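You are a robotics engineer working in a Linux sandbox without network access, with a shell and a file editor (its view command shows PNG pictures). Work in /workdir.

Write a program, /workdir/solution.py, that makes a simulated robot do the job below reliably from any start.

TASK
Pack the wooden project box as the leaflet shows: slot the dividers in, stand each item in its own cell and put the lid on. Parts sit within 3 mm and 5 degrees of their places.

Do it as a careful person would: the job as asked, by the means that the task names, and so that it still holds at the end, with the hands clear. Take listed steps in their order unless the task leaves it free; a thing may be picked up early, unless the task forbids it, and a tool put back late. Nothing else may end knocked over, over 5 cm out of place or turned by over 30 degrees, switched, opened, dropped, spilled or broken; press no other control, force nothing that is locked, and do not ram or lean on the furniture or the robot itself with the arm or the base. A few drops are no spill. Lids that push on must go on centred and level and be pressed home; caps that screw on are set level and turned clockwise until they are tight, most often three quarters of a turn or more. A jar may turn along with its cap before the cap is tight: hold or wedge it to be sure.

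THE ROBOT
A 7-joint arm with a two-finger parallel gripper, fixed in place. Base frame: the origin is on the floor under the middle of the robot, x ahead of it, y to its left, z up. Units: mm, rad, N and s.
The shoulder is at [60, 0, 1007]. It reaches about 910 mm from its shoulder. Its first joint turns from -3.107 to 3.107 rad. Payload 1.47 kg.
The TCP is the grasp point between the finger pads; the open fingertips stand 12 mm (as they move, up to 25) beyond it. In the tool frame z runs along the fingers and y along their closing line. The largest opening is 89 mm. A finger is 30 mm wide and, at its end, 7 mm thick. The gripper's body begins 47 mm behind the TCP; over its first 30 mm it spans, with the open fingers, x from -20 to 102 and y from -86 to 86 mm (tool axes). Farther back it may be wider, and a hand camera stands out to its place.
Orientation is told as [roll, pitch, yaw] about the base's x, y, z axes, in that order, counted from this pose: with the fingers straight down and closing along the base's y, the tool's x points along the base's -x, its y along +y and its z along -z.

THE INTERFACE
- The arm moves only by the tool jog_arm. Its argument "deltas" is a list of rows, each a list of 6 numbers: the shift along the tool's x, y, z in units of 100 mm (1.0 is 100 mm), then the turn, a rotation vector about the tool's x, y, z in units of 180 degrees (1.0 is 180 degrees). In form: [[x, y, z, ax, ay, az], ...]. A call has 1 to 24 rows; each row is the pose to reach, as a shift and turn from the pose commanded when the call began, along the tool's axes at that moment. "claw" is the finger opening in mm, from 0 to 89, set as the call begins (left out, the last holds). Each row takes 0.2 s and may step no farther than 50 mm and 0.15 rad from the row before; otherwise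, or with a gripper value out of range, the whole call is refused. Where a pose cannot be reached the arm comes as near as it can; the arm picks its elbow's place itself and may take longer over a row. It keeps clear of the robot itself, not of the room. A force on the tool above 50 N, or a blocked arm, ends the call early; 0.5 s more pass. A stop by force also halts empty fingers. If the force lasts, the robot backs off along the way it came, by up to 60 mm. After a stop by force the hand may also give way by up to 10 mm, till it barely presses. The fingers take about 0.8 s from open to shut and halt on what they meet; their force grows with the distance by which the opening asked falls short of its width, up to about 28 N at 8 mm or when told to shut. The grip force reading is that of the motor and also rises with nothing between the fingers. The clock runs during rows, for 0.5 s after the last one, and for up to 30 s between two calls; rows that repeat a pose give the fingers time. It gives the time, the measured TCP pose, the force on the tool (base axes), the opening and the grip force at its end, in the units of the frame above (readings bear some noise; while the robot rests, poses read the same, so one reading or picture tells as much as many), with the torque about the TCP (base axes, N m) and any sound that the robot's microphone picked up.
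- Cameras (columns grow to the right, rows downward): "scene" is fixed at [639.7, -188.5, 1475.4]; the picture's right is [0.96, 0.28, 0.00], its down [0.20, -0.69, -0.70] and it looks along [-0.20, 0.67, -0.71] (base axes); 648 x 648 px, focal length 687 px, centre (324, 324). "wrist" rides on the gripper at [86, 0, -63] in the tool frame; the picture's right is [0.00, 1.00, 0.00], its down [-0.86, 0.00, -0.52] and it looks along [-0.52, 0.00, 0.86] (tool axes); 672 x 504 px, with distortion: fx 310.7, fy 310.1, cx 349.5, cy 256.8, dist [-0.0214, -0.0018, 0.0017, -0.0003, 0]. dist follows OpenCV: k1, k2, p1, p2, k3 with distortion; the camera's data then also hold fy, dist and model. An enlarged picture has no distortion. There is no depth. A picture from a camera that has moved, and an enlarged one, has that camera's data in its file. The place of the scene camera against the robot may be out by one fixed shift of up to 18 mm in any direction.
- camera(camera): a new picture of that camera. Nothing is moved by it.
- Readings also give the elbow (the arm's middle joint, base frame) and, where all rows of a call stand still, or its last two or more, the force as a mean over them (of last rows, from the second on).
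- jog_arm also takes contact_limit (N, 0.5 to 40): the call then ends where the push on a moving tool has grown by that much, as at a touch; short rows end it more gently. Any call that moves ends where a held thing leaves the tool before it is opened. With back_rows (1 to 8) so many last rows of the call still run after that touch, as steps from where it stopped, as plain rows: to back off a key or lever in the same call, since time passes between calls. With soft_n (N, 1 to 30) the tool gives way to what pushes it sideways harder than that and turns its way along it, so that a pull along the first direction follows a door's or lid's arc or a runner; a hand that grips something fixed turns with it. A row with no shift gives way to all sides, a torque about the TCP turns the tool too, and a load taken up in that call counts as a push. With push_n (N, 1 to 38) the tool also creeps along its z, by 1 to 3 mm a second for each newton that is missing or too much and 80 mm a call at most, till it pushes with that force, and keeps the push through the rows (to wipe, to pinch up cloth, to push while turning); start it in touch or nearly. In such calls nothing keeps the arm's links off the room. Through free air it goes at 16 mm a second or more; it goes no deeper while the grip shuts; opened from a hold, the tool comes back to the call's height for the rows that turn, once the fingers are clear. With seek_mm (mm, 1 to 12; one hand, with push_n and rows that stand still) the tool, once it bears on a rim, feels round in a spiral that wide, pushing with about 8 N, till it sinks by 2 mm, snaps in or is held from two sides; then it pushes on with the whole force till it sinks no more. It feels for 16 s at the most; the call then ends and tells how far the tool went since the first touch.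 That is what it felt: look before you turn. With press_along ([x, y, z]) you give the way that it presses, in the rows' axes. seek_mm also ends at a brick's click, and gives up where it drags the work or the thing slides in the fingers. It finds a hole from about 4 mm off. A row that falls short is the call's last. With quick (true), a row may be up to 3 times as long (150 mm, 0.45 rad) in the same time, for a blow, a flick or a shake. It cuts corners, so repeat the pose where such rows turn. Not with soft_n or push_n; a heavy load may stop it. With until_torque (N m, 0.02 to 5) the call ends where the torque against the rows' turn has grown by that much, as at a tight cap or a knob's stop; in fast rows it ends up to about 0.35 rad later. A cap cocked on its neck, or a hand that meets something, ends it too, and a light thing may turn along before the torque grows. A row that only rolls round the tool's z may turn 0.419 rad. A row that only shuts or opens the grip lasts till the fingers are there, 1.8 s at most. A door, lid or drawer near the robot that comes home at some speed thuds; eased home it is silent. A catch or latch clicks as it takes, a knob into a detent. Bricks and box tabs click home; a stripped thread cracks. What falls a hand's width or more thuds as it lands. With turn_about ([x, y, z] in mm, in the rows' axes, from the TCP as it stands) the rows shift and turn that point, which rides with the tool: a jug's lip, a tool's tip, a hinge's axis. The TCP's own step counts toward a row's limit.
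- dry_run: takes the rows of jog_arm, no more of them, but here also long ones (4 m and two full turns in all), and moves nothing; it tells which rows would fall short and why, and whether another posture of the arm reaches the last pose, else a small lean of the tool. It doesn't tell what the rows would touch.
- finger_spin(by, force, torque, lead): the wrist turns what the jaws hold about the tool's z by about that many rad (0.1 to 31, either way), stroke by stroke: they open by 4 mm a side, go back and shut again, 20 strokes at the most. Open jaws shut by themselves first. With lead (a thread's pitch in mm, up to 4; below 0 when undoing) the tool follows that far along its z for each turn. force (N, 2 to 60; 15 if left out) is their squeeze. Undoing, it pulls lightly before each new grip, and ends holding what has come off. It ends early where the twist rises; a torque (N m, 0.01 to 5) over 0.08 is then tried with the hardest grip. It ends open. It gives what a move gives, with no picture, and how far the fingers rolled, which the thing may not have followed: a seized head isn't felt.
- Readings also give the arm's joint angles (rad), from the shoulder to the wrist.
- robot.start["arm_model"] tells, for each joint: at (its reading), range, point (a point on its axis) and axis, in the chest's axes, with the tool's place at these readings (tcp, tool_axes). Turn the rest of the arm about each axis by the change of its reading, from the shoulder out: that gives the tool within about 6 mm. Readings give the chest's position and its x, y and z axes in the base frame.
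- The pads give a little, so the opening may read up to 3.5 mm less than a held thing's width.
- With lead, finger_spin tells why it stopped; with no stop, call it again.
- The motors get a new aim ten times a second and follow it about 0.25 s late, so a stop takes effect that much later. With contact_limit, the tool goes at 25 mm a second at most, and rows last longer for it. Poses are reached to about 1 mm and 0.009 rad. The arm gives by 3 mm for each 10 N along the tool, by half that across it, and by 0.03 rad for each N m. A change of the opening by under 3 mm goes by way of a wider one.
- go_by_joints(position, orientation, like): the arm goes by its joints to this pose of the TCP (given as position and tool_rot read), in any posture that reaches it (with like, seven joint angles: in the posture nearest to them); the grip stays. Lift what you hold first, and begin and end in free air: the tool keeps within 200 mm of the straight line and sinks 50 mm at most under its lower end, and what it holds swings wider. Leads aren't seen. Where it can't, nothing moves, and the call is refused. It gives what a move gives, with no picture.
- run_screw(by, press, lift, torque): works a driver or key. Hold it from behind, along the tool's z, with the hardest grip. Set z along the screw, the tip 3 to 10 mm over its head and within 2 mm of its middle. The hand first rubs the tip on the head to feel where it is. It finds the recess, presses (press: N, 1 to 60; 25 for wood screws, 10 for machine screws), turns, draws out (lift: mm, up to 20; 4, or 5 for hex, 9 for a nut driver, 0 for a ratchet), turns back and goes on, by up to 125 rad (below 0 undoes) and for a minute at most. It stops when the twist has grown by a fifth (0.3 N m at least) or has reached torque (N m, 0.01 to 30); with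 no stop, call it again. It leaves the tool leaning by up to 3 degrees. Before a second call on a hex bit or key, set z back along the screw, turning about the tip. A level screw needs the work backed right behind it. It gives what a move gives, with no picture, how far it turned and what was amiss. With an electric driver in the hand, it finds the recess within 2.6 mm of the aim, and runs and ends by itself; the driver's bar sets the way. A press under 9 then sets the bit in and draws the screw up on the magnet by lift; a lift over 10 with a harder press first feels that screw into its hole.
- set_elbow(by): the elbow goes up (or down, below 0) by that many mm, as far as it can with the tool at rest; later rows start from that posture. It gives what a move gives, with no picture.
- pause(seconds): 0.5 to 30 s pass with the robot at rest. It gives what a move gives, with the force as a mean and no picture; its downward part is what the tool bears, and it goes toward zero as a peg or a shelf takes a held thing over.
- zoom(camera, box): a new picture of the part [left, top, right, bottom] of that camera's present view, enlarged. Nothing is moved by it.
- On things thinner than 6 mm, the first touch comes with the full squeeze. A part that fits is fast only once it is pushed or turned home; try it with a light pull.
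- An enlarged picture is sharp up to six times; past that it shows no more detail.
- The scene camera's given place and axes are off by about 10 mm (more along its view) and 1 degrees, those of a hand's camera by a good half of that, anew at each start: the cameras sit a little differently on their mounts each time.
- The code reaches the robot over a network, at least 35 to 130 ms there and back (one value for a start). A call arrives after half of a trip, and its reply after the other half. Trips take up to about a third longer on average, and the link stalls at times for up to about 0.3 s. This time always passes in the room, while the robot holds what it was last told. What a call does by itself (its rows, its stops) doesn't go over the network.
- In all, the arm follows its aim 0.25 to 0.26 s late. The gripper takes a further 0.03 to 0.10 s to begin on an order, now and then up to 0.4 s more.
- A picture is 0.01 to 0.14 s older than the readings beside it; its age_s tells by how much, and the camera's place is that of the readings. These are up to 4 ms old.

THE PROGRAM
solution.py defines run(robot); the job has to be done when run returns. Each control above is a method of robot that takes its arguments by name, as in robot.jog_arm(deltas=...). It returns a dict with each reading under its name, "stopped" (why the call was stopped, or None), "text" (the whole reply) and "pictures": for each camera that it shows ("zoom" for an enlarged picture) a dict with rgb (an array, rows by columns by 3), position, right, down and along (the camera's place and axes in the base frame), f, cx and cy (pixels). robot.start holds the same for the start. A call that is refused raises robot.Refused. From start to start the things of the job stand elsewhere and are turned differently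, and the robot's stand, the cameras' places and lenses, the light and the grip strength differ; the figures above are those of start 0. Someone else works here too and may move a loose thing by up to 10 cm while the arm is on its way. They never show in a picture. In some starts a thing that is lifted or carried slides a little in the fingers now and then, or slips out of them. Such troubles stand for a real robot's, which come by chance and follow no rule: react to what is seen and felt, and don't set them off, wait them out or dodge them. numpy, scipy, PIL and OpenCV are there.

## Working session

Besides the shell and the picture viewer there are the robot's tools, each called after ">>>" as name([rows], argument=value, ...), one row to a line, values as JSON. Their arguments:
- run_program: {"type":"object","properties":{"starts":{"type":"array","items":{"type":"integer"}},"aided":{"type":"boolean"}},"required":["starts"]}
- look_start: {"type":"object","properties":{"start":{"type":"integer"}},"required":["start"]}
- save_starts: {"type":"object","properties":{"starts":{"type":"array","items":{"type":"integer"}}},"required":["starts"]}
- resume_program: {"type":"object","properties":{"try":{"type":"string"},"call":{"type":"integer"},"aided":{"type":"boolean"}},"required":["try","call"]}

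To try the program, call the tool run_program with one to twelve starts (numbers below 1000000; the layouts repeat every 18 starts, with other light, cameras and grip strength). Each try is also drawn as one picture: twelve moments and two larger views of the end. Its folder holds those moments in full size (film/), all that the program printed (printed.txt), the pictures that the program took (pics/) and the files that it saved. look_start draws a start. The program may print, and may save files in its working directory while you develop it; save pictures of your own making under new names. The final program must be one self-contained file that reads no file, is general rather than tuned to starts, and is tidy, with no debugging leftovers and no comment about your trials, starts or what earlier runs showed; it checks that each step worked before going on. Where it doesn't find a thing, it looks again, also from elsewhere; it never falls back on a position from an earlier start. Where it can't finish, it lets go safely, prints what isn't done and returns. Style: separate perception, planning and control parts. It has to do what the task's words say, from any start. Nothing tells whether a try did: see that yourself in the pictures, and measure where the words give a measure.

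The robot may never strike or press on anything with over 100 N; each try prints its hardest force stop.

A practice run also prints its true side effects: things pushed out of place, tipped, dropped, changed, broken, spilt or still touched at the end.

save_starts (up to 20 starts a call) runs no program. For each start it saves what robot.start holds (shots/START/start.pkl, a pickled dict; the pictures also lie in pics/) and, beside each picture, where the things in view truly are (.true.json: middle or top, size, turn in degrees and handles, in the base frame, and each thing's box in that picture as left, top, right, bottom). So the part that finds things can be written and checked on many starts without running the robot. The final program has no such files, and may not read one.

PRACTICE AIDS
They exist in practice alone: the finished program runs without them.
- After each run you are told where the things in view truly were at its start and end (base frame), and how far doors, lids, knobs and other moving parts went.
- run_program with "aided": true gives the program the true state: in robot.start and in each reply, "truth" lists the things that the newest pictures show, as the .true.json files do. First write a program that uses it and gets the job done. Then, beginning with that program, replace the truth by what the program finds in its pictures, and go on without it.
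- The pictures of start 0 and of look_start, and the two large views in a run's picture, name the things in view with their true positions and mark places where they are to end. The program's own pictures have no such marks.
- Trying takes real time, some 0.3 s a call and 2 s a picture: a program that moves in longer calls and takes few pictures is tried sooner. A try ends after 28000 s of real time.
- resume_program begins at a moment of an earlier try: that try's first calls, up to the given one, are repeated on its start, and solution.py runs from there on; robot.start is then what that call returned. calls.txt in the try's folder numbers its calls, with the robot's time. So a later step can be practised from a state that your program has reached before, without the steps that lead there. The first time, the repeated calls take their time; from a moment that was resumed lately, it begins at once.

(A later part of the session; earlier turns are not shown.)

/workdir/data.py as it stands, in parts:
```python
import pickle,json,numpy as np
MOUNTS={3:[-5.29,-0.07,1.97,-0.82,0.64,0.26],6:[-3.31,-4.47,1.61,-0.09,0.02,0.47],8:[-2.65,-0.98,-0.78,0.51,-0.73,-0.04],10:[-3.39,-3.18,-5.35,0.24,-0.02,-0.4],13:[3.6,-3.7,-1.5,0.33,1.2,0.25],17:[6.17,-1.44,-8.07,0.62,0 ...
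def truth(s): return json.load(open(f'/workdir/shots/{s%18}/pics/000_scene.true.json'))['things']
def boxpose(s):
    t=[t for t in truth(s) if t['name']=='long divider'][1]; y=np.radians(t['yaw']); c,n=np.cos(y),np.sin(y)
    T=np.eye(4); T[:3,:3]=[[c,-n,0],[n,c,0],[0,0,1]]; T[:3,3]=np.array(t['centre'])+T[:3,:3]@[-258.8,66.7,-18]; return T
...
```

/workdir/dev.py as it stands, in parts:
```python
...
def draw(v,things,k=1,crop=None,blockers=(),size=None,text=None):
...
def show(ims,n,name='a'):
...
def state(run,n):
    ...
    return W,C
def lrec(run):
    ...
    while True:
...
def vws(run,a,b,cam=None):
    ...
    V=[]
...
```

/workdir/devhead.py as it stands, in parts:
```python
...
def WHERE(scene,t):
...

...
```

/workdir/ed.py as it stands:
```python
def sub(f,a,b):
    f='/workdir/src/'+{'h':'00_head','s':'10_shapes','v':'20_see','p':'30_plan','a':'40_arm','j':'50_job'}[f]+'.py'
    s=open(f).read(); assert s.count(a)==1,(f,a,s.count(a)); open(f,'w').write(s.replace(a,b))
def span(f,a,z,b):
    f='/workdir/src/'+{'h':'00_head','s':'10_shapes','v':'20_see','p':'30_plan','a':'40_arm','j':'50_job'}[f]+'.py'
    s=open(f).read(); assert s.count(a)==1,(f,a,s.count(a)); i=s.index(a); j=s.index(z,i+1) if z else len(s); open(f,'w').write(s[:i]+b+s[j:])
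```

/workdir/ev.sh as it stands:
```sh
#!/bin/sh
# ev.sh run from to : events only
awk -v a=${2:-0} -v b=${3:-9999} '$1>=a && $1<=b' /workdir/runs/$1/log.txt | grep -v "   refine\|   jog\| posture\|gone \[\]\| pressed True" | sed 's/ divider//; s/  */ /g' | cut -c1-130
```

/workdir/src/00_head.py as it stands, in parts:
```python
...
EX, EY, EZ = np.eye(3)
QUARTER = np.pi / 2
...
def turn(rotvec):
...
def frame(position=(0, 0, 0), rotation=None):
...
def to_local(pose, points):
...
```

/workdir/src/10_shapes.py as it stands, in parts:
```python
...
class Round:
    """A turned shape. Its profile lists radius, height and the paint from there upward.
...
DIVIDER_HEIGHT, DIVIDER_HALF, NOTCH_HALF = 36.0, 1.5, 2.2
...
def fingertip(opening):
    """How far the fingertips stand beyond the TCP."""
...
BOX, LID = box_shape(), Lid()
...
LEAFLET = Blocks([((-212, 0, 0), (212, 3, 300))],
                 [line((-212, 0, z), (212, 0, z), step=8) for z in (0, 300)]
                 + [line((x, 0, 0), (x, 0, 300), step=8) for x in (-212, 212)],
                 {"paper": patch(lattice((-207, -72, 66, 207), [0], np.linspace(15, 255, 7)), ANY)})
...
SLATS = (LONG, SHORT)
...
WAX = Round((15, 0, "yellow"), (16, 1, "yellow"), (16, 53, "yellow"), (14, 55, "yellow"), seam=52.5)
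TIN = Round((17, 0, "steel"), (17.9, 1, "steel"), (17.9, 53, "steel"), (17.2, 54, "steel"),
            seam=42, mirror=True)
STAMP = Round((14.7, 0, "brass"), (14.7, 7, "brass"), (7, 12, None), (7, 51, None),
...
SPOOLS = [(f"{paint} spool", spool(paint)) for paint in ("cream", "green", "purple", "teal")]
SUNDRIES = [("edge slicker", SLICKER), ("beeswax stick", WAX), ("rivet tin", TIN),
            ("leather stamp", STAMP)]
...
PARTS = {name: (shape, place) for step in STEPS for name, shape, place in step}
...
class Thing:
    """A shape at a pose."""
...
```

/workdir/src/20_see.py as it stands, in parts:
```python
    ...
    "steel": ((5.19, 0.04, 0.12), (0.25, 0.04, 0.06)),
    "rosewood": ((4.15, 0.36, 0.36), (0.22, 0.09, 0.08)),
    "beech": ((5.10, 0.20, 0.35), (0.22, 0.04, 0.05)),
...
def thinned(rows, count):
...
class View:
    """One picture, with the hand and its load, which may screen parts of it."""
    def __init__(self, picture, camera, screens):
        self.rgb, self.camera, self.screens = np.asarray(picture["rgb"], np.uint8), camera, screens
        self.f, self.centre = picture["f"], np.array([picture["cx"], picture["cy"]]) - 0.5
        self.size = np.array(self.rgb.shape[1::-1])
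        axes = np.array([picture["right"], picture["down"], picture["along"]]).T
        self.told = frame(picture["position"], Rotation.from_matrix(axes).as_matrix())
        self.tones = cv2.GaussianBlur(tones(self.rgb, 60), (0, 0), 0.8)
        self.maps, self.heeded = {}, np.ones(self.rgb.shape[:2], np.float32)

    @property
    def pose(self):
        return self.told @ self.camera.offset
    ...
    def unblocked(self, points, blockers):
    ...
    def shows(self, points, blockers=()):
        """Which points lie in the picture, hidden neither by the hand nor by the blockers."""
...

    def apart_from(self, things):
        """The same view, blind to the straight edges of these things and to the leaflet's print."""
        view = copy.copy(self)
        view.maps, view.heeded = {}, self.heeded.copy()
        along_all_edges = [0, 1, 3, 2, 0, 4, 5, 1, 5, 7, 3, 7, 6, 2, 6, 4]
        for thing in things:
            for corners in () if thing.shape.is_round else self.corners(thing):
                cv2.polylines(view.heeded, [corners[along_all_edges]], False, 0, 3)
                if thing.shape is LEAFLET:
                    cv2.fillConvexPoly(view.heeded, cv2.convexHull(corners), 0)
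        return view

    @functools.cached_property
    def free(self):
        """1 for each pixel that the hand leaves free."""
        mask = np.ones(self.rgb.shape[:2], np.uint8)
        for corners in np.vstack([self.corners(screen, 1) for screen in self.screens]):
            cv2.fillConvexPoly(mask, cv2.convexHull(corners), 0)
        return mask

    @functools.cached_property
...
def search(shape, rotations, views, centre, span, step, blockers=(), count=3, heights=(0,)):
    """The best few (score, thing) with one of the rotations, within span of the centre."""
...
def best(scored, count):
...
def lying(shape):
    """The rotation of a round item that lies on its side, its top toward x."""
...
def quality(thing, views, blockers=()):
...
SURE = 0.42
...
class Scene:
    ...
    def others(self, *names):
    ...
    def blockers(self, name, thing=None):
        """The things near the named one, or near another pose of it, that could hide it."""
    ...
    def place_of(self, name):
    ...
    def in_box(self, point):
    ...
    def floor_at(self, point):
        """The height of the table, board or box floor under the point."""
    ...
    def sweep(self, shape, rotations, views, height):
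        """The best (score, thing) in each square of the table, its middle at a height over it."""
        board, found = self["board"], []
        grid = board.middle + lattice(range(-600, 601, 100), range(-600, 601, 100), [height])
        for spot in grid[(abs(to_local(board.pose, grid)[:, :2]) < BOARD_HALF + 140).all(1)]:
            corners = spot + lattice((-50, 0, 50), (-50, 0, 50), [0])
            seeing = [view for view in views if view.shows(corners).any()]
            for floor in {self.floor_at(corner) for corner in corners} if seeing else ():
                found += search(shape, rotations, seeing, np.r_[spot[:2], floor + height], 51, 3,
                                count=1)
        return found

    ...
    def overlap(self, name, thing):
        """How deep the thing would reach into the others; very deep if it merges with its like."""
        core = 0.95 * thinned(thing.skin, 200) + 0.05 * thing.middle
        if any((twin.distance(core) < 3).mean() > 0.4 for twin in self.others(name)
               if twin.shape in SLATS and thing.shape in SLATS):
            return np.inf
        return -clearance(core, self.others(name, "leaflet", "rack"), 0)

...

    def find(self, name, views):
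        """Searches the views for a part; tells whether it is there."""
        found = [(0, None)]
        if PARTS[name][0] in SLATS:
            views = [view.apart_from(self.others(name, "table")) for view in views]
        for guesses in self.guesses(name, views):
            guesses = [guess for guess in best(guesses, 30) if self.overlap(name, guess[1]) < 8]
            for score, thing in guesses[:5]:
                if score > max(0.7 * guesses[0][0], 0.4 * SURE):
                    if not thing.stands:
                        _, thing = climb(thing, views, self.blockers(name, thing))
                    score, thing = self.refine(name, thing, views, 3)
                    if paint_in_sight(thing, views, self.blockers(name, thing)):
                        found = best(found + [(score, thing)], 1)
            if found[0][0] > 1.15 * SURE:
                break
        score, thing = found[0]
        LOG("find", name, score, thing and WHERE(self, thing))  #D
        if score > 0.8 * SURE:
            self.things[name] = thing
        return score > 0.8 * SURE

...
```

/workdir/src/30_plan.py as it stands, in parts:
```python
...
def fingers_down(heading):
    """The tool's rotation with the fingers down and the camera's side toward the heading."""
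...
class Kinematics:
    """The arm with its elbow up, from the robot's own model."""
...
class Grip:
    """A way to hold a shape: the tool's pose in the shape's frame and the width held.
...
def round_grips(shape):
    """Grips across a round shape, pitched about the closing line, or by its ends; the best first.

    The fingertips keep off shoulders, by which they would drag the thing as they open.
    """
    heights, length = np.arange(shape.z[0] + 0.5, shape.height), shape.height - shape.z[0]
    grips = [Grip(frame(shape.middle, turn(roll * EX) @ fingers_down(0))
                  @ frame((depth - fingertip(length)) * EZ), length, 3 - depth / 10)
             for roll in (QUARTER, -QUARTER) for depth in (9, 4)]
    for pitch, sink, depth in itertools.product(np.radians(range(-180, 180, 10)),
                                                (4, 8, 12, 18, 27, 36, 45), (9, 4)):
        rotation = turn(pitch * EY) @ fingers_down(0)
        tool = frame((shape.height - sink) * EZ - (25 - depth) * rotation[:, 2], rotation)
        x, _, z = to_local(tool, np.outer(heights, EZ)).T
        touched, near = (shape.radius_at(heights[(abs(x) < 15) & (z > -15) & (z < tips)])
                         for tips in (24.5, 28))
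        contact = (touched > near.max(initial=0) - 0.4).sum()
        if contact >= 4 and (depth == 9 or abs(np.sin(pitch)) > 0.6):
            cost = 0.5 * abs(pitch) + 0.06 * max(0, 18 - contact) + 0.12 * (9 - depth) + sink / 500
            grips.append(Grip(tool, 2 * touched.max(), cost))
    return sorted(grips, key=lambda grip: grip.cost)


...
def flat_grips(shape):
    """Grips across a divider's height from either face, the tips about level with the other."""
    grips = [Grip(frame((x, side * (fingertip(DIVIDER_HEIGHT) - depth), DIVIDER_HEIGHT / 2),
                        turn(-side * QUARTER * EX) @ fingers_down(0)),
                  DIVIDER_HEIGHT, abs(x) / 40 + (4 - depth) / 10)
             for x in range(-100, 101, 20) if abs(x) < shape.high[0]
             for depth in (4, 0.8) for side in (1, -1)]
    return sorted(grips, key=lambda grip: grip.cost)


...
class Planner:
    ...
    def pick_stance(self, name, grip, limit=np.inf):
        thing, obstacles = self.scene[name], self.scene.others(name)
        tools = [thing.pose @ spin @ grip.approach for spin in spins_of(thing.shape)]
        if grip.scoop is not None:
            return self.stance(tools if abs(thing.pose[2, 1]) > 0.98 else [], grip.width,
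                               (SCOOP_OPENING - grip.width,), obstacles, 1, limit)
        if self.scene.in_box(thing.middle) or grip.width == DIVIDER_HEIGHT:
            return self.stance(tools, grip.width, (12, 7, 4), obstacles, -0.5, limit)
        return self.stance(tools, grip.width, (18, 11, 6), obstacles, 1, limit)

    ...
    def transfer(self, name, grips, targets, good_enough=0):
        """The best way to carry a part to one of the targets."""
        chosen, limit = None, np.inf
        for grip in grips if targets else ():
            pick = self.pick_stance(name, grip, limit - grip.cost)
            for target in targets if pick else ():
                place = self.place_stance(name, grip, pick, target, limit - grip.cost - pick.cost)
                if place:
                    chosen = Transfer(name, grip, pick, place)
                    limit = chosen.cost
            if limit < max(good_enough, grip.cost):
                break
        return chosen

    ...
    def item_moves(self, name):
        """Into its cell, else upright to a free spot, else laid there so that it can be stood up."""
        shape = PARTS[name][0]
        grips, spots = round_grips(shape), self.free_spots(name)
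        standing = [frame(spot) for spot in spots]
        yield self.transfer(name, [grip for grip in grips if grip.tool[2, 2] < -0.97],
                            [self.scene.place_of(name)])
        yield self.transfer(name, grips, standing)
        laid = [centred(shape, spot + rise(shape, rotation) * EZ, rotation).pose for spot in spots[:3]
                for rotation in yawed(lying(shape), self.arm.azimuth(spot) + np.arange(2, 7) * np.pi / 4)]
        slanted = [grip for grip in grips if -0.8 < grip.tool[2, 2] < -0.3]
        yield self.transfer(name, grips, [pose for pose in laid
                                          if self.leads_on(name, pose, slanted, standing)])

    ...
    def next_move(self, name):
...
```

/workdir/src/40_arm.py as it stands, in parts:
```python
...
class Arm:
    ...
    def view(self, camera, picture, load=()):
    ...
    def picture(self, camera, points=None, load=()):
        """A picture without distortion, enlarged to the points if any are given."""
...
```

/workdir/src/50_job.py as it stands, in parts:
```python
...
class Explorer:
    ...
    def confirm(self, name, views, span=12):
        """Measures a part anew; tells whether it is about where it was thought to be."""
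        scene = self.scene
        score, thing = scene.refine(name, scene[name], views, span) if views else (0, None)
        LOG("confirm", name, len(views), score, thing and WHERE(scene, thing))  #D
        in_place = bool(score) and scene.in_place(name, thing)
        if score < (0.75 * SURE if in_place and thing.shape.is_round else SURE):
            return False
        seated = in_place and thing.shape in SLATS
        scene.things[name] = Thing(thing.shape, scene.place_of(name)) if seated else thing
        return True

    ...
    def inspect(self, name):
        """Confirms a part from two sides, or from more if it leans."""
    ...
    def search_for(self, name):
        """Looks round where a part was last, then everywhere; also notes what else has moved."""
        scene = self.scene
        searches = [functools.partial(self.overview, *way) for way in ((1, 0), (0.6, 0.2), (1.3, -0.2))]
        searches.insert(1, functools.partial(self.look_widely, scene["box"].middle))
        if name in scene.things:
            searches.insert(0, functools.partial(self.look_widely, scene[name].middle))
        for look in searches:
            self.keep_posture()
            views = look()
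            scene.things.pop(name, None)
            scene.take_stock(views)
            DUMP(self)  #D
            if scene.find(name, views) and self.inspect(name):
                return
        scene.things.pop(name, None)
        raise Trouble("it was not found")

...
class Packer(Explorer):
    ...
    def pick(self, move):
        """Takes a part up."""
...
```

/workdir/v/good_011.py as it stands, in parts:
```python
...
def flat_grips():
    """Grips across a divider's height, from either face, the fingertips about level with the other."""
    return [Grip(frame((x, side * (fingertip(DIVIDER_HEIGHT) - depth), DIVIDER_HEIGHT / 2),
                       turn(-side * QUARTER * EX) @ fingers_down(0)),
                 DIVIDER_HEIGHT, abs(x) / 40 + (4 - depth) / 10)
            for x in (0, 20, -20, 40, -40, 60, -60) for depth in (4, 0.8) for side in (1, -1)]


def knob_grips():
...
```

```bash
cd /workdir && cat > e.py <<'E'
from ed import *
sub('s','''TIN = Round((17, 0, "steel"), (17.9, 1, "steel"), (17.9, 53, "steel"), (17.2, 54, "steel"),
''','''TIN = Round((17, 0, "steel"), (17.9, 1, "bent steel"), (17.9, 53, "steel"), (17.2, 54, "steel"),
''')
sub('v','''    "rosewood": ((4.15''','''    "bent steel": ((4.90, 0.08, 0.16), (0.45, 0.045, 0.05)),
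    "rosewood": ((4.15''')
sub('v','''    def find(self, name, views):
        """Searches the views for a part; tells whether it is there."""
        found = [(0, None)]
        if PARTS[name][0] in SLATS:
            views = [view.apart_from(self.others(name, "table")) for view in views]
        for guesses in self.guesses(name, views):
''','''    def find(self, name, views, mirages=()):
        """Searches the views for a part, but not at the mirages; tells whether it is there."""
        def credible(guess):
            middle = guess[1].middle
            return (any(view.unblocked(middle[None], [self["leaflet"]])[0] for view in views)
                    and all(np.linalg.norm(middle - mirage) > 20 for mirage in mirages))

        found = [(0, None)]
        if PARTS[name][0] in SLATS:
            views = [view.apart_from(self.others(name, "table")) for view in views]
        for guesses in self.guesses(name, views):
            guesses = best(filter(credible, guesses), 30)
''')
sub('v','''            guesses = [guess for guess in best(guesses, 30) if self.overlap(name, guess[1]) < 8]
''','''            guesses = [guess for guess in guesses if self.overlap(name, guess[1]) < 8]
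''')
sub('j','''            if scene.find(name, views) and self.inspect(name):
                return
        scene.things.pop(name, None)
        raise''','''            mirages = []
            while len(mirages) < 2 and scene.find(name, views, mirages):
                if self.inspect(name):
                    return
                mirages.append(scene.things.pop(name).middle)
        raise''')
sub('p','''        yield self.transfer(name, [grip for grip in grips if grip.tool[2, 2] < -0.97],
                            [self.scene.place_of(name)])
''','''        from_above = [grip for grip in grips if grip.tool[2, 2] < -0.97]
        if self.scene.in_box(self.scene[name].middle):
            from_above += [Grip(grip.tool @ frame(x * EX), grip.width, grip.cost + 0.3)
                           for grip in from_above for x in (6, -6)]
        yield self.transfer(name, from_above, [self.scene.place_of(name)])
''')
sub('p','''        for grip in grips if targets else ():
''','''        for grip in sorted(grips, key=lambda grip: grip.cost) if targets else ():
''')
sub('p','''            grips.append(Grip(tool, 2 * touched.max(), cost))
    return sorted(grips, key=lambda grip: grip.cost)
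''','''            grips.append(Grip(tool, 2 * touched.max(), cost))
    return grips
''')
sub('p','pitched about the closing line, or by its ends; the best first.','pitched about the closing line, or by its ends.')
sub('p','''    grips = [Grip(frame((x, side * (fingertip(DIVIDER_HEIGHT) - depth), DIVIDER_HEIGHT / 2),
                        turn(-side * QUARTER * EX) @ fingers_down(0)),
                  DIVIDER_HEIGHT, abs(x) / 40 + (4 - depth) / 10)
             for x in range(-100, 101, 20) if abs(x) < shape.high[0]
             for depth in (4, 0.8) for side in (1, -1)]
    return sorted(grips, key=lambda grip: grip.cost)
''','''    return [Grip(frame((x, side * (fingertip(DIVIDER_HEIGHT) - depth), DIVIDER_HEIGHT / 2),
                       turn(-side * QUARTER * EX) @ fingers_down(0)),
                 DIVIDER_HEIGHT, abs(x) / 40 + (4 - depth) / 10)
            for x in range(-100, 101, 20) if abs(x) < shape.high[0]
            for depth in (4, 0.8) for side in (1, -1)]
''')
sub('p','(12, 7, 4), obstacles, -0.5','(12, 7, 4, 2.5), obstacles, -0.5')
E
python3 e.py; cat > k.py <<'E'
from dev import *
L=LOG
import builtins
def LOG(*a):
    if a[0]=='find': L(*a)
run='014_start10'
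for a,b in ((458,461),(462,471),(478,483),(484,493)):
    W,C=state(run,461); V=vws(run,a,b); t=time.time(); W.find('rivet tin',V); print(time.time()-t)
run='014_start4'
for n in (573,685):
    W,C=state(run,n); P=Planner(Kinematics(lrec(run)[0][2]),W); t=time.time()
    m=P.next_move('red bottle'); print(WHERE(W,W['red bottle']),m.name,m.grip.tool[:3,3],m.pick.opening,m.pick.cost,m.place.opening,m.place.cost,WHERE(W,Thing(LID,m.target)),time.time()-t)
E
python3 k.py; grep -h -A4 "DROP rivet" runs/014_start[16]/log.txt >/dev/null; for s in 1 6; do sh ev.sh 014_start$s | grep -A4 "DROP rivet"; done
```

```text
0    refine rivet tin [(0.22, '[-141.4 32.7 0.0] lean 0.0 yaw 89.9'), (0.2, '[-142.8 33.0 -0.8] lean 1.6 yaw 89.8')]
0    refine rivet tin [(0.23, '[-141.2 32.7 0.0] lean 0.0 yaw 89.9'), (0.18, '[-139.5 31.8 6.5] lean 2.6 yaw 89.9')]
0    refine rivet tin [(0.21, '[-145.3 28.2 0.0] lean 0.0 yaw 89.9'), (0.19, '[-145.0 28.3 -3.6] lean 2.1 yaw 89.9')]
0    refine rivet tin [(0.39, '[290.6 298.0 17.9] lean 90.0 yaw -140.8'), (0.42, '[288.5 297.2 23.5] lean 103.4 yaw -139.0')]
0    refine rivet tin [(0.34, '[-112.7 24.0 17.9] lean 90.0 yaw 179.8'), (0.35, '[-113.8 24.1 14.4] lean 82.6 yaw 179.5')]
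0    refine rivet tin [(0.13, '[-117.1 24.0 17.9] lean 90.0 yaw 179.8'), (0.33, '[-117.5 25.1 6.8] lean 75.8 yaw -178.5')]
0    refine rivet tin [(0.02, '[-332.3 252.6 17.9] lean 90.0 yaw 126.3'), (0.23, '[-330.6 249.7 -6.4] lean 83.4 yaw 128.3')]
0    refine rivet tin [(0.19, '[-78.1 -1.2 5.0] lean 0.0 yaw 93.7'), (0.22, '[-77.6 -3.1 -0.7] lean 2.5 yaw 93.7')]
0    refine rivet tin [(0.09, '[-88.5 -1.7 5.0] lean 0.0 yaw -177.2'), (0.18, '[-100.4 -1.8 3.2] lean 26.5 yaw -177.6')]
0    refine rivet tin [(0.06, '[35.1 -6.9 5.0] lean 0.0 yaw 90.4'), (0.11, '[52.5 -16.2 85.9] lean 141.2 yaw 149.2')]
0    refine rivet tin [(0.06, '[32.7 -6.3 5.0] lean 0.0 yaw 89.3'), (0.07, '[42.5 -6.9 99.8] lean 161.1 yaw 157.9')]
0    refine rivet tin [(0.09, '[-83.1 3.7 5.0] lean 0.0 yaw -85.8'), (0.19, '[-86.7 8.3 0.0] lean 13.8 yaw -86.9')]
0 find rivet tin 0.39 [290.6 298.0 17.9] lean 90.0 yaw -140.8
8.443141460418701
0    refine rivet tin [(0.18, '[150.9 204.9 0.0] lean 0.0 yaw 89.9'), (0.15, '[151.0 204.6 0.2] lean 0.3 yaw 89.9')]
0    refine rivet tin [(0.06, '[152.6 320.0 17.9] lean 90.0 yaw 180.0'), (0.2, '[149.7 316.6 -0.5] lean 86.9 yaw -178.0')]
0    refine rivet tin [(0.1, '[132.6 311.2 17.9] lean 90.0 yaw -179.3'), (0.2, '[132.4 310.8 8.0] lean 87.4 yaw -178.6')]
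0    refine rivet tin [(0.23, '[101.6 304.2 17.9] lean 90.0 yaw -0.0'), (0.22, '[100.3 306.0 15.4] lean 91.5 yaw 0.9')]
0    refine rivet tin [(0.17, '[135.3 240.3 17.9] lean 90.0 yaw -66.3'), (0.14, '[156.4 190.5 13.7] lean 85.7 yaw 113.2')]
0    refine rivet tin [(0.15, '[132.3 246.9 17.9] lean 90.0 yaw -66.0'), (0.15, '[155.9 199.9 28.3] lean 87.1 yaw 113.5')]
0    refine rivet tin [(0.01, '[-61.1 91.4 17.9] lean 90.0 yaw 178.5'), (0.17, '[-59.1 91.4 86.4] lean 89.6 yaw -179.3')]
0    refine rivet tin [(0.27, '[-78.0 -0.8 5.0] lean 0.0 yaw 93.7'), (0.33, '[-78.3 0.8 1.6] lean 2.1 yaw 93.6')]
0    refine rivet tin [(0.03, '[-125.1 101.2 17.7] lean 90.0 yaw -0.9'), (0.1, '[-125.3 104.7 66.2] lean 81.9 yaw -2.7')]
0    refine rivet tin [(0.04, '[-16.8 95.3 17.8] lean 90.0 yaw -178.4'), (0.15, '[-17.9 93.0 85.6] lean 92.0 yaw -179.8')]
0    refine rivet tin [(0.03, '[-90.7 94.5 17.9] lean 90.0 yaw 12.3'), (0.1, '[-39.9 106.0 51.8] lean 56.4 yaw -168.0')]
0    refine rivet tin [(0.02, '[189.8 -231.8 -9.0] lean 0.0 yaw 75.6'), (0.13, '[204.6 -235.2 56.6] lean 31.0 yaw 171.1')]
0    refine rivet tin [(0.01, '[189.9 -230.9 -9.0] lean 0.0 yaw 86.0'), (0.15, '[207.2 -236.6 54.3] lean 43.8 yaw 160.4')]
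0    refine rivet tin [(0.03, '[128.7 -228.8 8.8] lean 90.0 yaw -2.9'), (0.15, '[130.1 -228.7 75.4] lean 83.6 yaw 0.8')]
0    refine rivet tin [(0.08, '[165.2 -236.0 -9.0] lean 0.0 yaw 100.8'), (0.1, '[166.6 -233.9 56.2] lean 5.9 yaw 100.7')]
0    refine rivet tin [(0.06, '[172.2 153.1 0.0] lean 0.0 yaw 88.0'), (0.19, '[169.5 142.6 75.1] lean 27.6 yaw 87.5')]
0    refine rivet tin [(0.06, '[337.6 55.5 0.0] lean 0.0 yaw -52.9'), (0.09, '[342.7 38.3 57.1] lean 42.0 yaw 110.2')]
0 find rivet tin 0.27 [-78.0 -0.8 5.0] lean 0.0 yaw 93.7
27.617351531982422
0    refine rivet tin [(0.3, '[-75.8 -0.8 5.0] lean 0.0 yaw 89.9'), (0.28, '[-79.0 -1.8 0.4] lean 2.4 yaw 90.0')]
0    refine rivet tin [(0.11, '[-147.9 -27.4 17.9] lean 90.0 yaw 86.8'), (0.19, '[-144.8 -27.8 37.6] lean 84.5 yaw 90.4')]
0    refine rivet tin [(0.07, '[382.3 -239.3 8.9] lean 90.0 yaw 0.4'), (0.14, '[381.4 -240.0 18.5] lean 88.6 yaw 1.0')]
0    refine rivet tin [(0.17, '[395.6 -247.2 8.9] lean 90.0 yaw 0.1'), (0.14, '[393.1 -245.1 11.7] lean 88.4 yaw 1.2')]
0    refine rivet tin [(0.14, '[-151.3 -26.8 17.9] lean 90.0 yaw 88.2'), (0.16, '[-149.9 -27.7 25.2] lean 82.5 yaw 87.8')]
0    refine rivet tin [(0.16, '[-470.4 233.5 8.9] lean 90.0 yaw -91.8'), (0.14, '[-471.4 232.9 8.5] lean 91.4 yaw -93.4')]
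0    refine rivet tin [(0.31, '[-75.9 -0.8 5.0] lean 0.0 yaw 72.5'), (0.29, '[-79.3 -1.4 1.3] lean 1.7 yaw 72.5')]
0    refine rivet tin [(0.3, '[-75.9 -0.7 5.0] lean 0.0 yaw 156.9'), (0.19, '[-77.5 -1.2 -0.1] lean 1.6 yaw 157.0')]
0 find rivet tin 0.31 [-75.9 -0.8 5.0] lean 0.0 yaw 72.5
16.10998821258545
0    refine rivet tin [(0.17, '[152.7 210.8 0.0] lean 0.0 yaw 89.9'), (0.15, '[153.1 211.6 0.8] lean 1.3 yaw 89.9')]
0    refine rivet tin [(0.14, '[-339.0 364.6 -9.0] lean 0.0 yaw 89.9'), (0.16, '[-338.6 364.8 1.1] lean 2.0 yaw 89.9')]
0    refine rivet tin [(0.22, '[132.8 285.9 0.0] lean 0.0 yaw 89.9'), (0.24, '[129.5 283.2 3.0] lean 10.0 yaw 89.9')]
0    refine rivet tin [(0.17, '[-346.6 372.3 -9.0] lean 0.0 yaw 89.9'), (0.15, '[-344.4 373.1 -9.8] lean 3.7 yaw 89.9')]
0    refine rivet tin [(0.04, '[-315.6 85.4 0.0] lean 0.0 yaw 89.9'), (0.04, '[-321.7 87.0 -4.2] lean 4.9 yaw 90.0')]
0    refine rivet tin [(0.17, '[102.6 299.7 17.9] lean 90.0 yaw -0.3'), (0.27, '[104.1 298.5 26.4] lean 91.9 yaw 1.0')]
0    refine rivet tin [(0.2, '[156.3 300.9 17.9] lean 90.0 yaw -179.3'), (0.27, '[157.9 299.6 24.3] lean 89.4 yaw -179.9')]
0    refine rivet tin [(0.21, '[102.2 301.3 17.9] lean 90.0 yaw -0.6'), (0.26, '[104.1 298.5 26.5] lean 91.8 yaw 0.8')]
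0    refine rivet tin [(0.05, '[-358.4 397.5 8.9] lean 90.0 yaw -65.9'), (0.23, '[-338.6 347.2 26.9] lean 84.9 yaw 114.9')]
0    refine rivet tin [(0.29, '[-75.8 -1.1 5.0] lean 0.0 yaw 86.6'), (0.22, '[-77.8 -0.3 -0.7] lean 0.4 yaw 86.7')]
0    refine rivet tin [(0.02, '[-77.5 95.0 17.8] lean 90.0 yaw 0.1'), (0.15, '[-77.5 92.1 86.0] lean 98.3 yaw 1.6')]
0    refine rivet tin [(0.09, '[-87.6 -2.2 5.0] lean 0.0 yaw -175.2'), (0.23, '[-77.2 0.1 51.1] lean 159.2 yaw -167.2')]
0    refine rivet tin [(0.02, '[-22.7 95.0 17.8] lean 90.0 yaw 180.0'), (0.14, '[-77.5 92.7 84.6] lean 95.4 yaw 0.4')]
0    refine rivet tin [(0.01, '[70.1 67.0 5.0] lean 0.0 yaw 94.1'), (0.08, '[71.7 44.8 65.6] lean 41.9 yaw 94.9')]
0    refine rivet tin [(0.02, '[175.0 -225.0 -9.0] lean 0.0 yaw 90.0'), (0.13, '[186.1 -221.7 63.2] lean 22.4 yaw 90.3')]
0    refine rivet tin [(0.01, '[178.2 -229.1 -9.0] lean 0.0 yaw 74.5'), (0.13, '[195.3 -225.2 65.0] lean 42.4 yaw -172.3')]
0    refine rivet tin [(0.04, '[165.5 -231.1 -9.0] lean 0.0 yaw 89.7'), (0.13, '[162.7 -233.6 60.6] lean 15.2 yaw 90.6')]
0    refine rivet tin [(0.04, '[163.2 -232.3 -9.0] lean 0.0 yaw 137.8'), (0.16, '[173.3 -218.7 103.4] lean 145.2 yaw -128.7')]
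0    refine rivet tin [(0.04, '[164.0 -231.6 -9.0] lean 0.0 yaw -163.5'), (0.15, '[174.4 -217.2 109.9] lean 147.4 yaw -129.1')]
0    refine rivet tin [(0.05, '[176.1 157.2 0.0] lean 0.0 yaw 89.3'), (0.18, '[180.5 143.4 70.5] lean 35.4 yaw 99.5')]
0    refine rivet tin [(0.07, '[161.3 158.6 0.0] lean 0.0 yaw 89.0'), (0.2, '[162.3 168.6 116.6] lean 155.3 yaw -96.2')]
0    refine rivet tin [(0.12, '[165.1 165.5 0.0] lean 0.0 yaw -60.2'), (0.2, '[164.9 149.0 33.4] lean 41.7 yaw 92.6')]
0    refine rivet tin [(0.04, '[173.2 135.0 17.7] lean 90.0 yaw 120.3'), (0.18, '[172.4 138.2 105.9] lean 120.3 yaw 120.2')]
0    refine rivet tin [(0.02, '[174.4 185.4 17.8] lean 90.0 yaw -80.6'), (0.16, '[174.6 182.4 106.0] lean 110.8 yaw -80.4')]
0 find rivet tin 0.29 [-75.8 -1.1 5.0] lean 0.0 yaw 86.6
33.535861015319824
[-87.4 50.4 5.0] lean 0.0 yaw 130.0 red bottle [-6.  0. 71.] 25.7 1.3212412944187948 26.2 0.4698567285370258 [-78.0 50.0 5.0] lean 0.0 yaw 130.0 11.21918535232544
[-87.5 44.8 5.0] lean 0.0 yaw 44.7 red bottle [-6.  0. 71.] 25.7 0.5903702984231656 26.2 0.406062139780758 [-78.0 50.0 5.0] lean 0.0 yaw 130.0 11.291079759597778
448 DROP rivet tin 0.05 [-207.1 -79.4 86.7] lean 0.1 yaw 128.3
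451 TROUBLE rivet tin it slipped out of the fingers
455 find rivet tin 0.59 [-207.9 -79.3 0.0] lean 0.0 yaw 90.0
459 confirm rivet tin 2 0.84 [-207.4 -79.1 0.0] lean 0.0 yaw 90.0
459 move rivet tin w 35.80 tilt 0.00 0.00 cost 0.80 to [26.0 -50.0 5.0] lean 0.0 yaw 90.0
469 DROP rivet tin 0.69 [-53.4 -42.3 89.7] lean 0.1 yaw 27.9
472 TROUBLE rivet tin it slipped out of the fingers
478 find rivet tin 0.40 [99.2 423.8 8.9] lean 90.0 yaw -16.1
478 confirm rivet tin 0 0 None
490 find rivet tin 0.42 [-47.9 -38.0 55.3] lean 67.4 yaw 165.3
```

```bash
cd /workdir && cat > e.py <<'E'
from ed import *
sub('v','''    def apart_from(self, things):
        """The same view, blind to the straight edges of these things and to the leaflet's print."""
        view = copy.copy(self)
        view.maps, view.heeded = {}, self.heeded.copy()
        along_all_edges = [0, 1, 3, 2, 0, 4, 5, 1, 5, 7, 3, 7, 6, 2, 6, 4]
        for thing in things:
            for corners in () if thing.shape.is_round else self.corners(thing):
                cv2.polylines(view.heeded, [corners[along_all_edges]], False, 0, 3)
                if thing.shape is LEAFLET:
                    cv2.fillConvexPoly(view.heeded, cv2.convexHull(corners), 0)
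        return view

    @functools.cached_property
    def free(self):
        """1 for each pixel that the hand leaves free."""
        mask = np.ones(self.rgb.shape[:2], np.uint8)
        for corners in np.vstack([self.corners(screen, 1) for screen in self.screens]):
            cv2.fillConvexPoly(mask, cv2.convexHull(corners), 0)
        return mask
''','''    def screen(self, things):
        """Blanks out the pixels that these things cover."""
        self.screens, self.free = [*self.screens, *things], self.free.copy()
        for thing in things:
            for corners in self.corners(thing, 1):
                cv2.fillConvexPoly(self.free, cv2.convexHull(corners), 0)

    def apart_from(self, screens, edges_of=()):
        """The same view, blind to the screens and to the straight edges of some other things."""
        view = copy.copy(self)
        view.maps, view.heeded = {}, self.heeded.copy()
        view.screen(screens)
        along_all_edges = [0, 1, 3, 2, 0, 4, 5, 1, 5, 7, 3, 7, 6, 2, 6, 4]
        for thing in edges_of:
            for corners in () if thing.shape.is_round else self.corners(thing):
                cv2.polylines(view.heeded, [corners[along_all_edges]], False, 0, 3)
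        return view
''')
sub('v','''        self.rgb, self.camera, self.screens = np.asarray(picture["rgb"], np.uint8), camera, screens
''','''        self.rgb, self.camera = np.asarray(picture["rgb"], np.uint8), camera
''')
sub('v','''        self.maps, self.heeded = {}, np.ones(self.rgb.shape[:2], np.float32)
''','''        self.maps, self.heeded = {}, np.ones(self.rgb.shape[:2], np.float32)
        self.screens, self.free = [], np.ones(self.rgb.shape[:2], np.uint8)
        self.screen(screens)
''')
span('v','''        def credible(guess):''','''            guesses = [guess for guess in guesses if self.overlap''','''        found = [(0, None)]
        alike = self.others(name, "table") if PARTS[name][0] in SLATS else []
        views = [view.apart_from([self["leaflet"]], alike) for view in views]
        for guesses in self.guesses(name, views):
            guesses = best([guess for guess in guesses if all(
                np.linalg.norm(guess[1].middle - mirage) > 20 for mirage in mirages)], 30)
''')
sub('v','''        board, found = self["board"], []
        grid =''','''        board, box, found = self["board"], self["box"], []
        outside = [view.apart_from([box]) for view in views] if height < 35 else views
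        grid =''')
sub('v','''            seeing = [view for view in views if view.shows(corners).any()]
            for floor in {self.floor_at(corner) for corner in corners} if seeing else ():
                found += search(shape, rotations, seeing, np.r_[spot[:2], floor + height], 51, 3,
                                count=1)
''','''            for floor in {self.floor_at(corner) for corner in corners}:
                seeing = [view for view in (views if floor > box.pose[2, 3] + 2 else outside)
                          if view.shows(corners).any()]
                if seeing:
                    centre = np.r_[spot[:2], floor + height]
                    found += search(shape, rotations, seeing, centre, 51, 3, count=1)
''')
sub('v','''        core = 0.95 * thinned(thing.skin, 200) + 0.05 * thing.middle
''','''        core = 0.95 * np.vstack([thinned(thing.skin, 200), thing.middle]) + 0.05 * thing.middle
''')
E
python3 e.py; grep -n "apart_from" *.py | grep -v "^solution\|^e.py"; cat > k.py <<'E'
import dev
from dev import *
L=LOG
dev.LOG=lambda *a: a[0]=='find' and L(*a)
run='014_start10'
for a,b in ((458,461),(462,471),(478,483),(484,493)):
    W,C=state(run,461); V=vws(run,a,b); t=time.time(); W.find('rivet tin',V); print(time.time()-t)
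W,C=state(run,461)
V=vws(run,458,461)+vws(run,478,483)+vws(run,462,471)
t=Thing(TIN,W['box'].pose@frame((-113,24.1,17.9),turn(np.pi*EZ)@lying(TIN))); B=W.blockers('rivet tin',t)
print([round(quality(t,[v],B),2) for v in V])
View.patches_of=lambda *a:{}
print([round(quality(t,[v],B),2) for v in V])
E
python3 k.py | sed 's/np.float64//g'
```

```text
fd.py:36:            U=[v.apart_from(W.others('table')) for v in V] if masked else V
0 find rivet tin 0.40 [-112.4 24.0 17.9] lean 90.0 yaw 179.8
9.404163599014282
0 find rivet tin 0.40 [140.0 179.3 17.9] lean 90.0 yaw 88.6
30.119346857070923
0 find rivet tin 0.42 [-166.9 24.3 17.9] lean 90.0 yaw -0.1
15.537017583847046
0 find rivet tin 0.41 [-113.8 25.3 14.5] lean 84.8 yaw -178.6
31.865970849990845
[(0.14), (0.48), (0.31), (0.19), (0.3), (0.0), (0.22), (0.4), (0.26), (0.19)]
[(0.29), (0.67), (0.53), (0.5), (0.67), (0.0), (0.53), (0.62), (0.53), (0.43)]
```

```bash
cd /workdir && cat > e.py <<'E'
from ed import *
sub('s','''TIN = Round((17, 0, "steel"), (17.9, 1, "bent steel"), (17.9, 53, "steel"), (17.2, 54, "steel"),
''','''TIN = Round((17, 0, None), (17.9, 1, "bent steel"), (17.9, 53, None), (17.2, 54, "steel"),
''')
E
python3 e.py; sed -i "s/v.apart_from(W.others('table'))/v.apart_from([W['leaflet']],W.others('table'))/" fd.py; cat > k.py <<'E'
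import dev
from dev import *
L=LOG
dev.LOG=lambda *a: a[0]=='find' and L(*a)
run='014_start10'
for a,b in ((458,461),(462,471),(478,483),(484,493)):
    W,C=state(run,461); V=vws(run,a,b); t=time.time(); W.find('rivet tin',V); print(time.time()-t)
W,C=state(run,461)
V=vws(run,458,461)+vws(run,478,483)+vws(run,462,471)
t=Thing(TIN,W['box'].pose@frame((-113,24.1,17.9),turn(np.pi*EZ)@lying(TIN))); B=W.blockers('rivet tin',t)
print([round(quality(t,[v],B),2) for v in V], WHERE(W,W['leaflet']))
f=Thing(TIN,W['box'].pose@frame((140,179.3,17.9),turn(np.pi/2*EZ)@lying(TIN)))
show([draw(v,[t,f,W['leaflet']],k=0.8) for v in V[5:9]],2)
E
python3 k.py | sed 's/np.float64//g'
```

```text
0 find rivet tin 0.45 [-112.6 24.0 17.9] lean 90.0 yaw 179.8
8.066883087158203
0 find rivet tin 0.51 [-113.6 24.1 17.9] lean 90.0 yaw -180.0
11.07709002494812
0 find rivet tin 0.58 [-166.9 24.2 17.9] lean 90.0 yaw -0.1
5.982791185379028
0 find rivet tin 0.58 [-113.3 25.3 17.9] lean 90.0 yaw -178.6
12.643669605255127
[(0.23), (0.6), (0.47), (0.35), (0.57), (0.0), (0.4), (0.56), (0.41), (0.32)] [-55.8 143.9 0.0] lean 30.0 yaw -0.2
```

View /workdir/v/a.png

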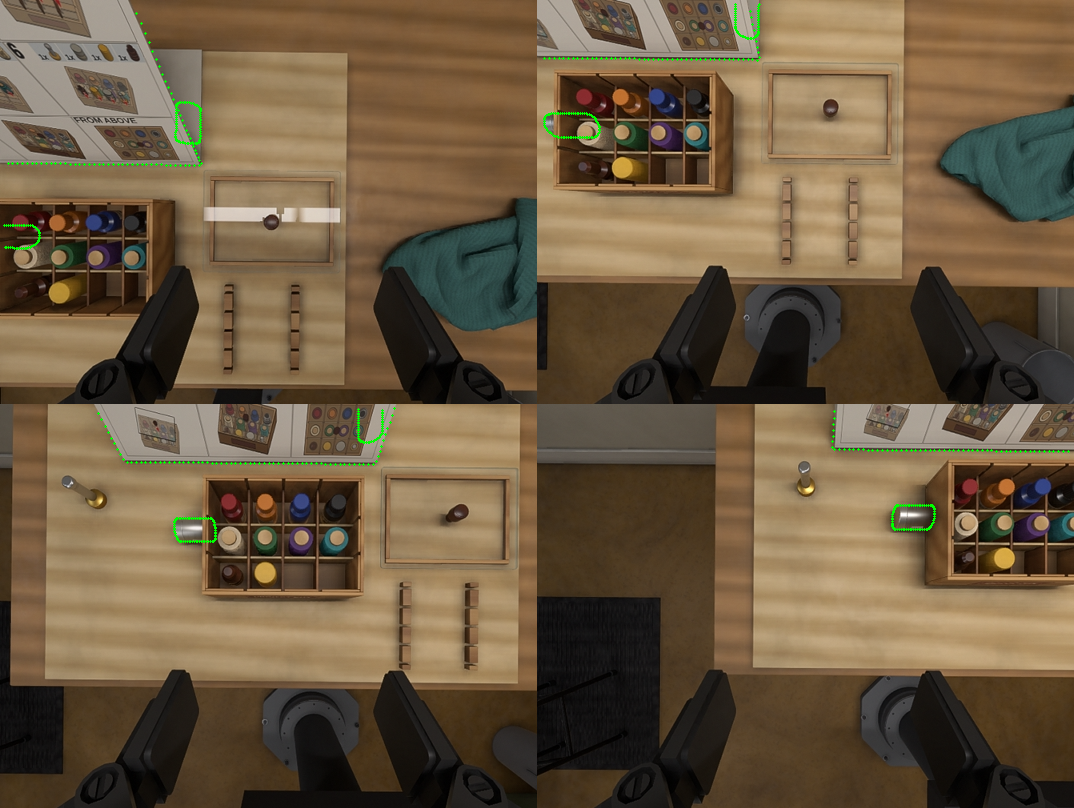

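```bash
cd /workdir && cat > e.py <<'E'
from ed import *
sub('v','''        """How deep the thing would reach into the others; very deep if it merges with its like."""
''','''        """How deep the thing would reach into the others.

        That is very deep if it is behind the leaflet or merges with its like.
        """
        x, y, _ = to_local(self["leaflet"].pose, thing.middle)
        if abs(x) < LEAFLET.high[0] and y > 0:
            return np.inf
''')
sub('j','''        in_place = bool(score) and scene.in_place(name, thing)
        if score < (0.75 * SURE if in_place and thing.shape.is_round else SURE):
            return False
''','''        if not score:
            return False
        in_place = scene.in_place(name, thing)
        faint = thing.shape.is_round and (in_place or thing.shape.mirror and not thing.stands)
        if score < (0.75 * SURE if faint else SURE):
            return False
''')
E
python3 e.py; cat > tr.py <<'E'
from dev import *
for run in sys.argv[1:]:
    R=lrec(run); T=[(n,r[2]['truth']) for n,r in enumerate(R) if r[2].get('truth')]
    W,C=state(run,9999); B=W['box'].pose
    n,t=max(T[-12:],key=lambda e:len(e[1]))
    print(run,n,len(R),len(t),[(x['name'][:12],x['tilt']) for x in t if x.get('tilt')], sorted({x['name'][:8] for x in t}))
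print(t[0])
E
python3 tr.py 014_start1 014_start3 014_start4 014_start6 014_start10 014_start17
```

```text
014_start1 524 536 16 [] ['beeswax ', 'edge sli', 'long div', 'rivet ti', 'short di', 'small dy', 'waxed th']
014_start3 452 464 16 [] ['beeswax ', 'edge sli', 'long div', 'rivet ti', 'short di', 'small dy', 'waxed th']
014_start4 795 807 16 [('short divide', 1)] ['beeswax ', 'edge sli', 'long div', 'rivet ti', 'short di', 'small dy', 'waxed th']
014_start6 608 620 16 [] ['beeswax ', 'edge sli', 'long div', 'rivet ti', 'short di', 'small dy', 'waxed th']
014_start10 611 623 16 [('rivet tin', 89)] ['beeswax ', 'edge sli', 'long div', 'rivet ti', 'short di', 'small dy', 'waxed th']
014_start17 544 556 16 [] ['beeswax ', 'edge sli', 'long div', 'rivet ti', 'short di', 'small dy', 'waxed th']
{'name': 'long divider', 'centre': [393.0, 456.0, 772.0], 'size': [214.0, 3.0, 36.0], 'yaw': -45.0, 'tilt': 0, 'foot_top_z': [754.0, 790.0]}
```

```bash
cd /workdir && cat > k.py <<'E'
from dev import *
for run in '014_start3 014_start4 014_start6 014_start17 013_start2'.split():
    R=lrec(run); print(run,sorted({(x['name'][:7],x['tilt']) for r in R for x in r[2].get('truth') or [] if x['tilt']>20}))
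E
python3 k.py; for s in 3 10 17; do sh ev.sh 014_start$s | grep " move " | grep -v "tilt 0.00 0.00" | cut -c1-120; grep " cpu" runs/014_start$s/log.txt; done
```

```text
014_start3 [('beeswax', 90), ('long di', 25), ('long di', 40), ('long di', 45), ('small d', 92)]
014_start4 [('small d', 34), ('small d', 72), ('waxed t', 43), ('waxed t', 44), ('waxed t', 91), ('waxed t', 92), ('waxed t', 160), ('waxed t', 179), ('waxed t', 180)]
014_start6 [('rivet t', 68), ('waxed t', 91)]
014_start17 [('beeswax', 90), ('small d', 41), ('small d', 62), ('small d', 63), ('small d', 64), ('waxed t', 43), ('waxed t', 90), ('waxed t', 91), ('waxed t', 134), ('waxed t', 178), ('waxed t', 180)]
013_start2 [('long di', 21), ('long di', 36), ('long di', 45), ('long di', 52), ('long di', 80), ('long di', 90), ('long di', 91), ('long di', 92), ('short d', 46), ('short d', 55), ('short d', 82), ('short d', 90)]
159 move orange bottle w 32.20 tilt 40.00 50.00 cost 3.60 to [-326.4 -21.5 0.0] lean 0.0 yaw 55.1
328 move beeswax stick w 32.00 tilt 31.47 60.00 cost 4.70 to [-299.8 -71.7 0.0] lean 0.0 yaw 165.2
423 move lid w 23.00 tilt 10.00 10.00 cost 0.83 to [0.0 0.0 65.2] lean 0.0 yaw 0.0
444 move lid w 23.00 tilt 7.54 30.00 cost 1.29 to [0.0 0.0 65.2] lean 0.0 yaw 0.0
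463 cpu 202.00
194 move black bottle w 32.20 tilt 30.00 60.00 cost 3.92 to [20.8 -150.8 0.0] lean 0.0 yaw 159.9
255 move green spool w 34.00 tilt 31.89 60.00 cost 4.56 to [-267.5 -66.5 0.0] lean 0.0 yaw 79.9
283 move purple spool w 34.00 tilt 10.00 10.00 cost 1.05 to [26.0 0.0 5.0] lean 0.0 yaw 140.0
318 move teal spool w 34.00 tilt 17.14 10.00 cost 2.10 to [78.0 0.0 5.0] lean 0.0 yaw 170.0
330 move edge slicker w 17.60 tilt 30.00 30.00 cost 1.53 to [-291.7 -90.4 0.0] lean 0.0 yaw 109.9
379 move beeswax stick w 32.00 tilt 20.00 20.00 cost 0.56 to [-315.9 -138.3 -0.0] lean 0.0 yaw 139.9
505 move leather stamp w 17.60 tilt 20.00 20.00 cost 1.33 to [-255.7 -126.3 0.0] lean 0.0 yaw 129.9
622 cpu 554.20
167 move orange bottle w 23.20 tilt 30.63 10.00 cost 2.07 to [-26.0 50.0 5.0] lean 0.0 yaw 90.0
199 move blue bottle w 23.20 tilt 26.43 40.00 cost 2.57 to [129.3 -152.1 0.0] lean 0.0 yaw 85.0
257 move green spool w 34.00 tilt 10.00 10.00 cost 1.05 to [-26.0 0.0 5.0] lean 0.0 yaw 140.0
275 move green spool w 34.00 tilt 51.00 40.00 cost 3.46 to [129.1 -152.3 0.0] lean 0.0 yaw 25.0
305 move green spool w 34.00 tilt 41.00 50.00 cost 3.45 to [129.1 -152.3 0.0] lean 0.0 yaw 25.0
322 move green spool w 34.00 tilt 60.00 29.00 cost 3.71 to [-330.7 -126.1 17.9] lean 91.0 yaw -4.3
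339 move green spool w 34.00 tilt 41.00 50.00 cost 3.34 to [-302.9 -128.2 0.0] lean 0.0 yaw -155.0
367 move purple spool w 34.00 tilt 10.00 10.00 cost 1.06 to [26.0 0.0 5.0] lean 0.0 yaw 140.0
413 move edge slicker w 17.60 tilt 10.00 10.00 cost 1.27 to [-78.0 -50.0 5.0] lean 0.0 yaw 90.0
446 move beeswax stick w 32.00 tilt 40.00 50.00 cost 3.50 to [-266.9 -20.4 0.0] lean 0.0 yaw 165.1
535 move lid w 23.00 tilt 0.16 0.00 cost 0.43 to [0.0 0.0 65.2] lean 0.0 yaw 0.0
555 cpu 365.14
```

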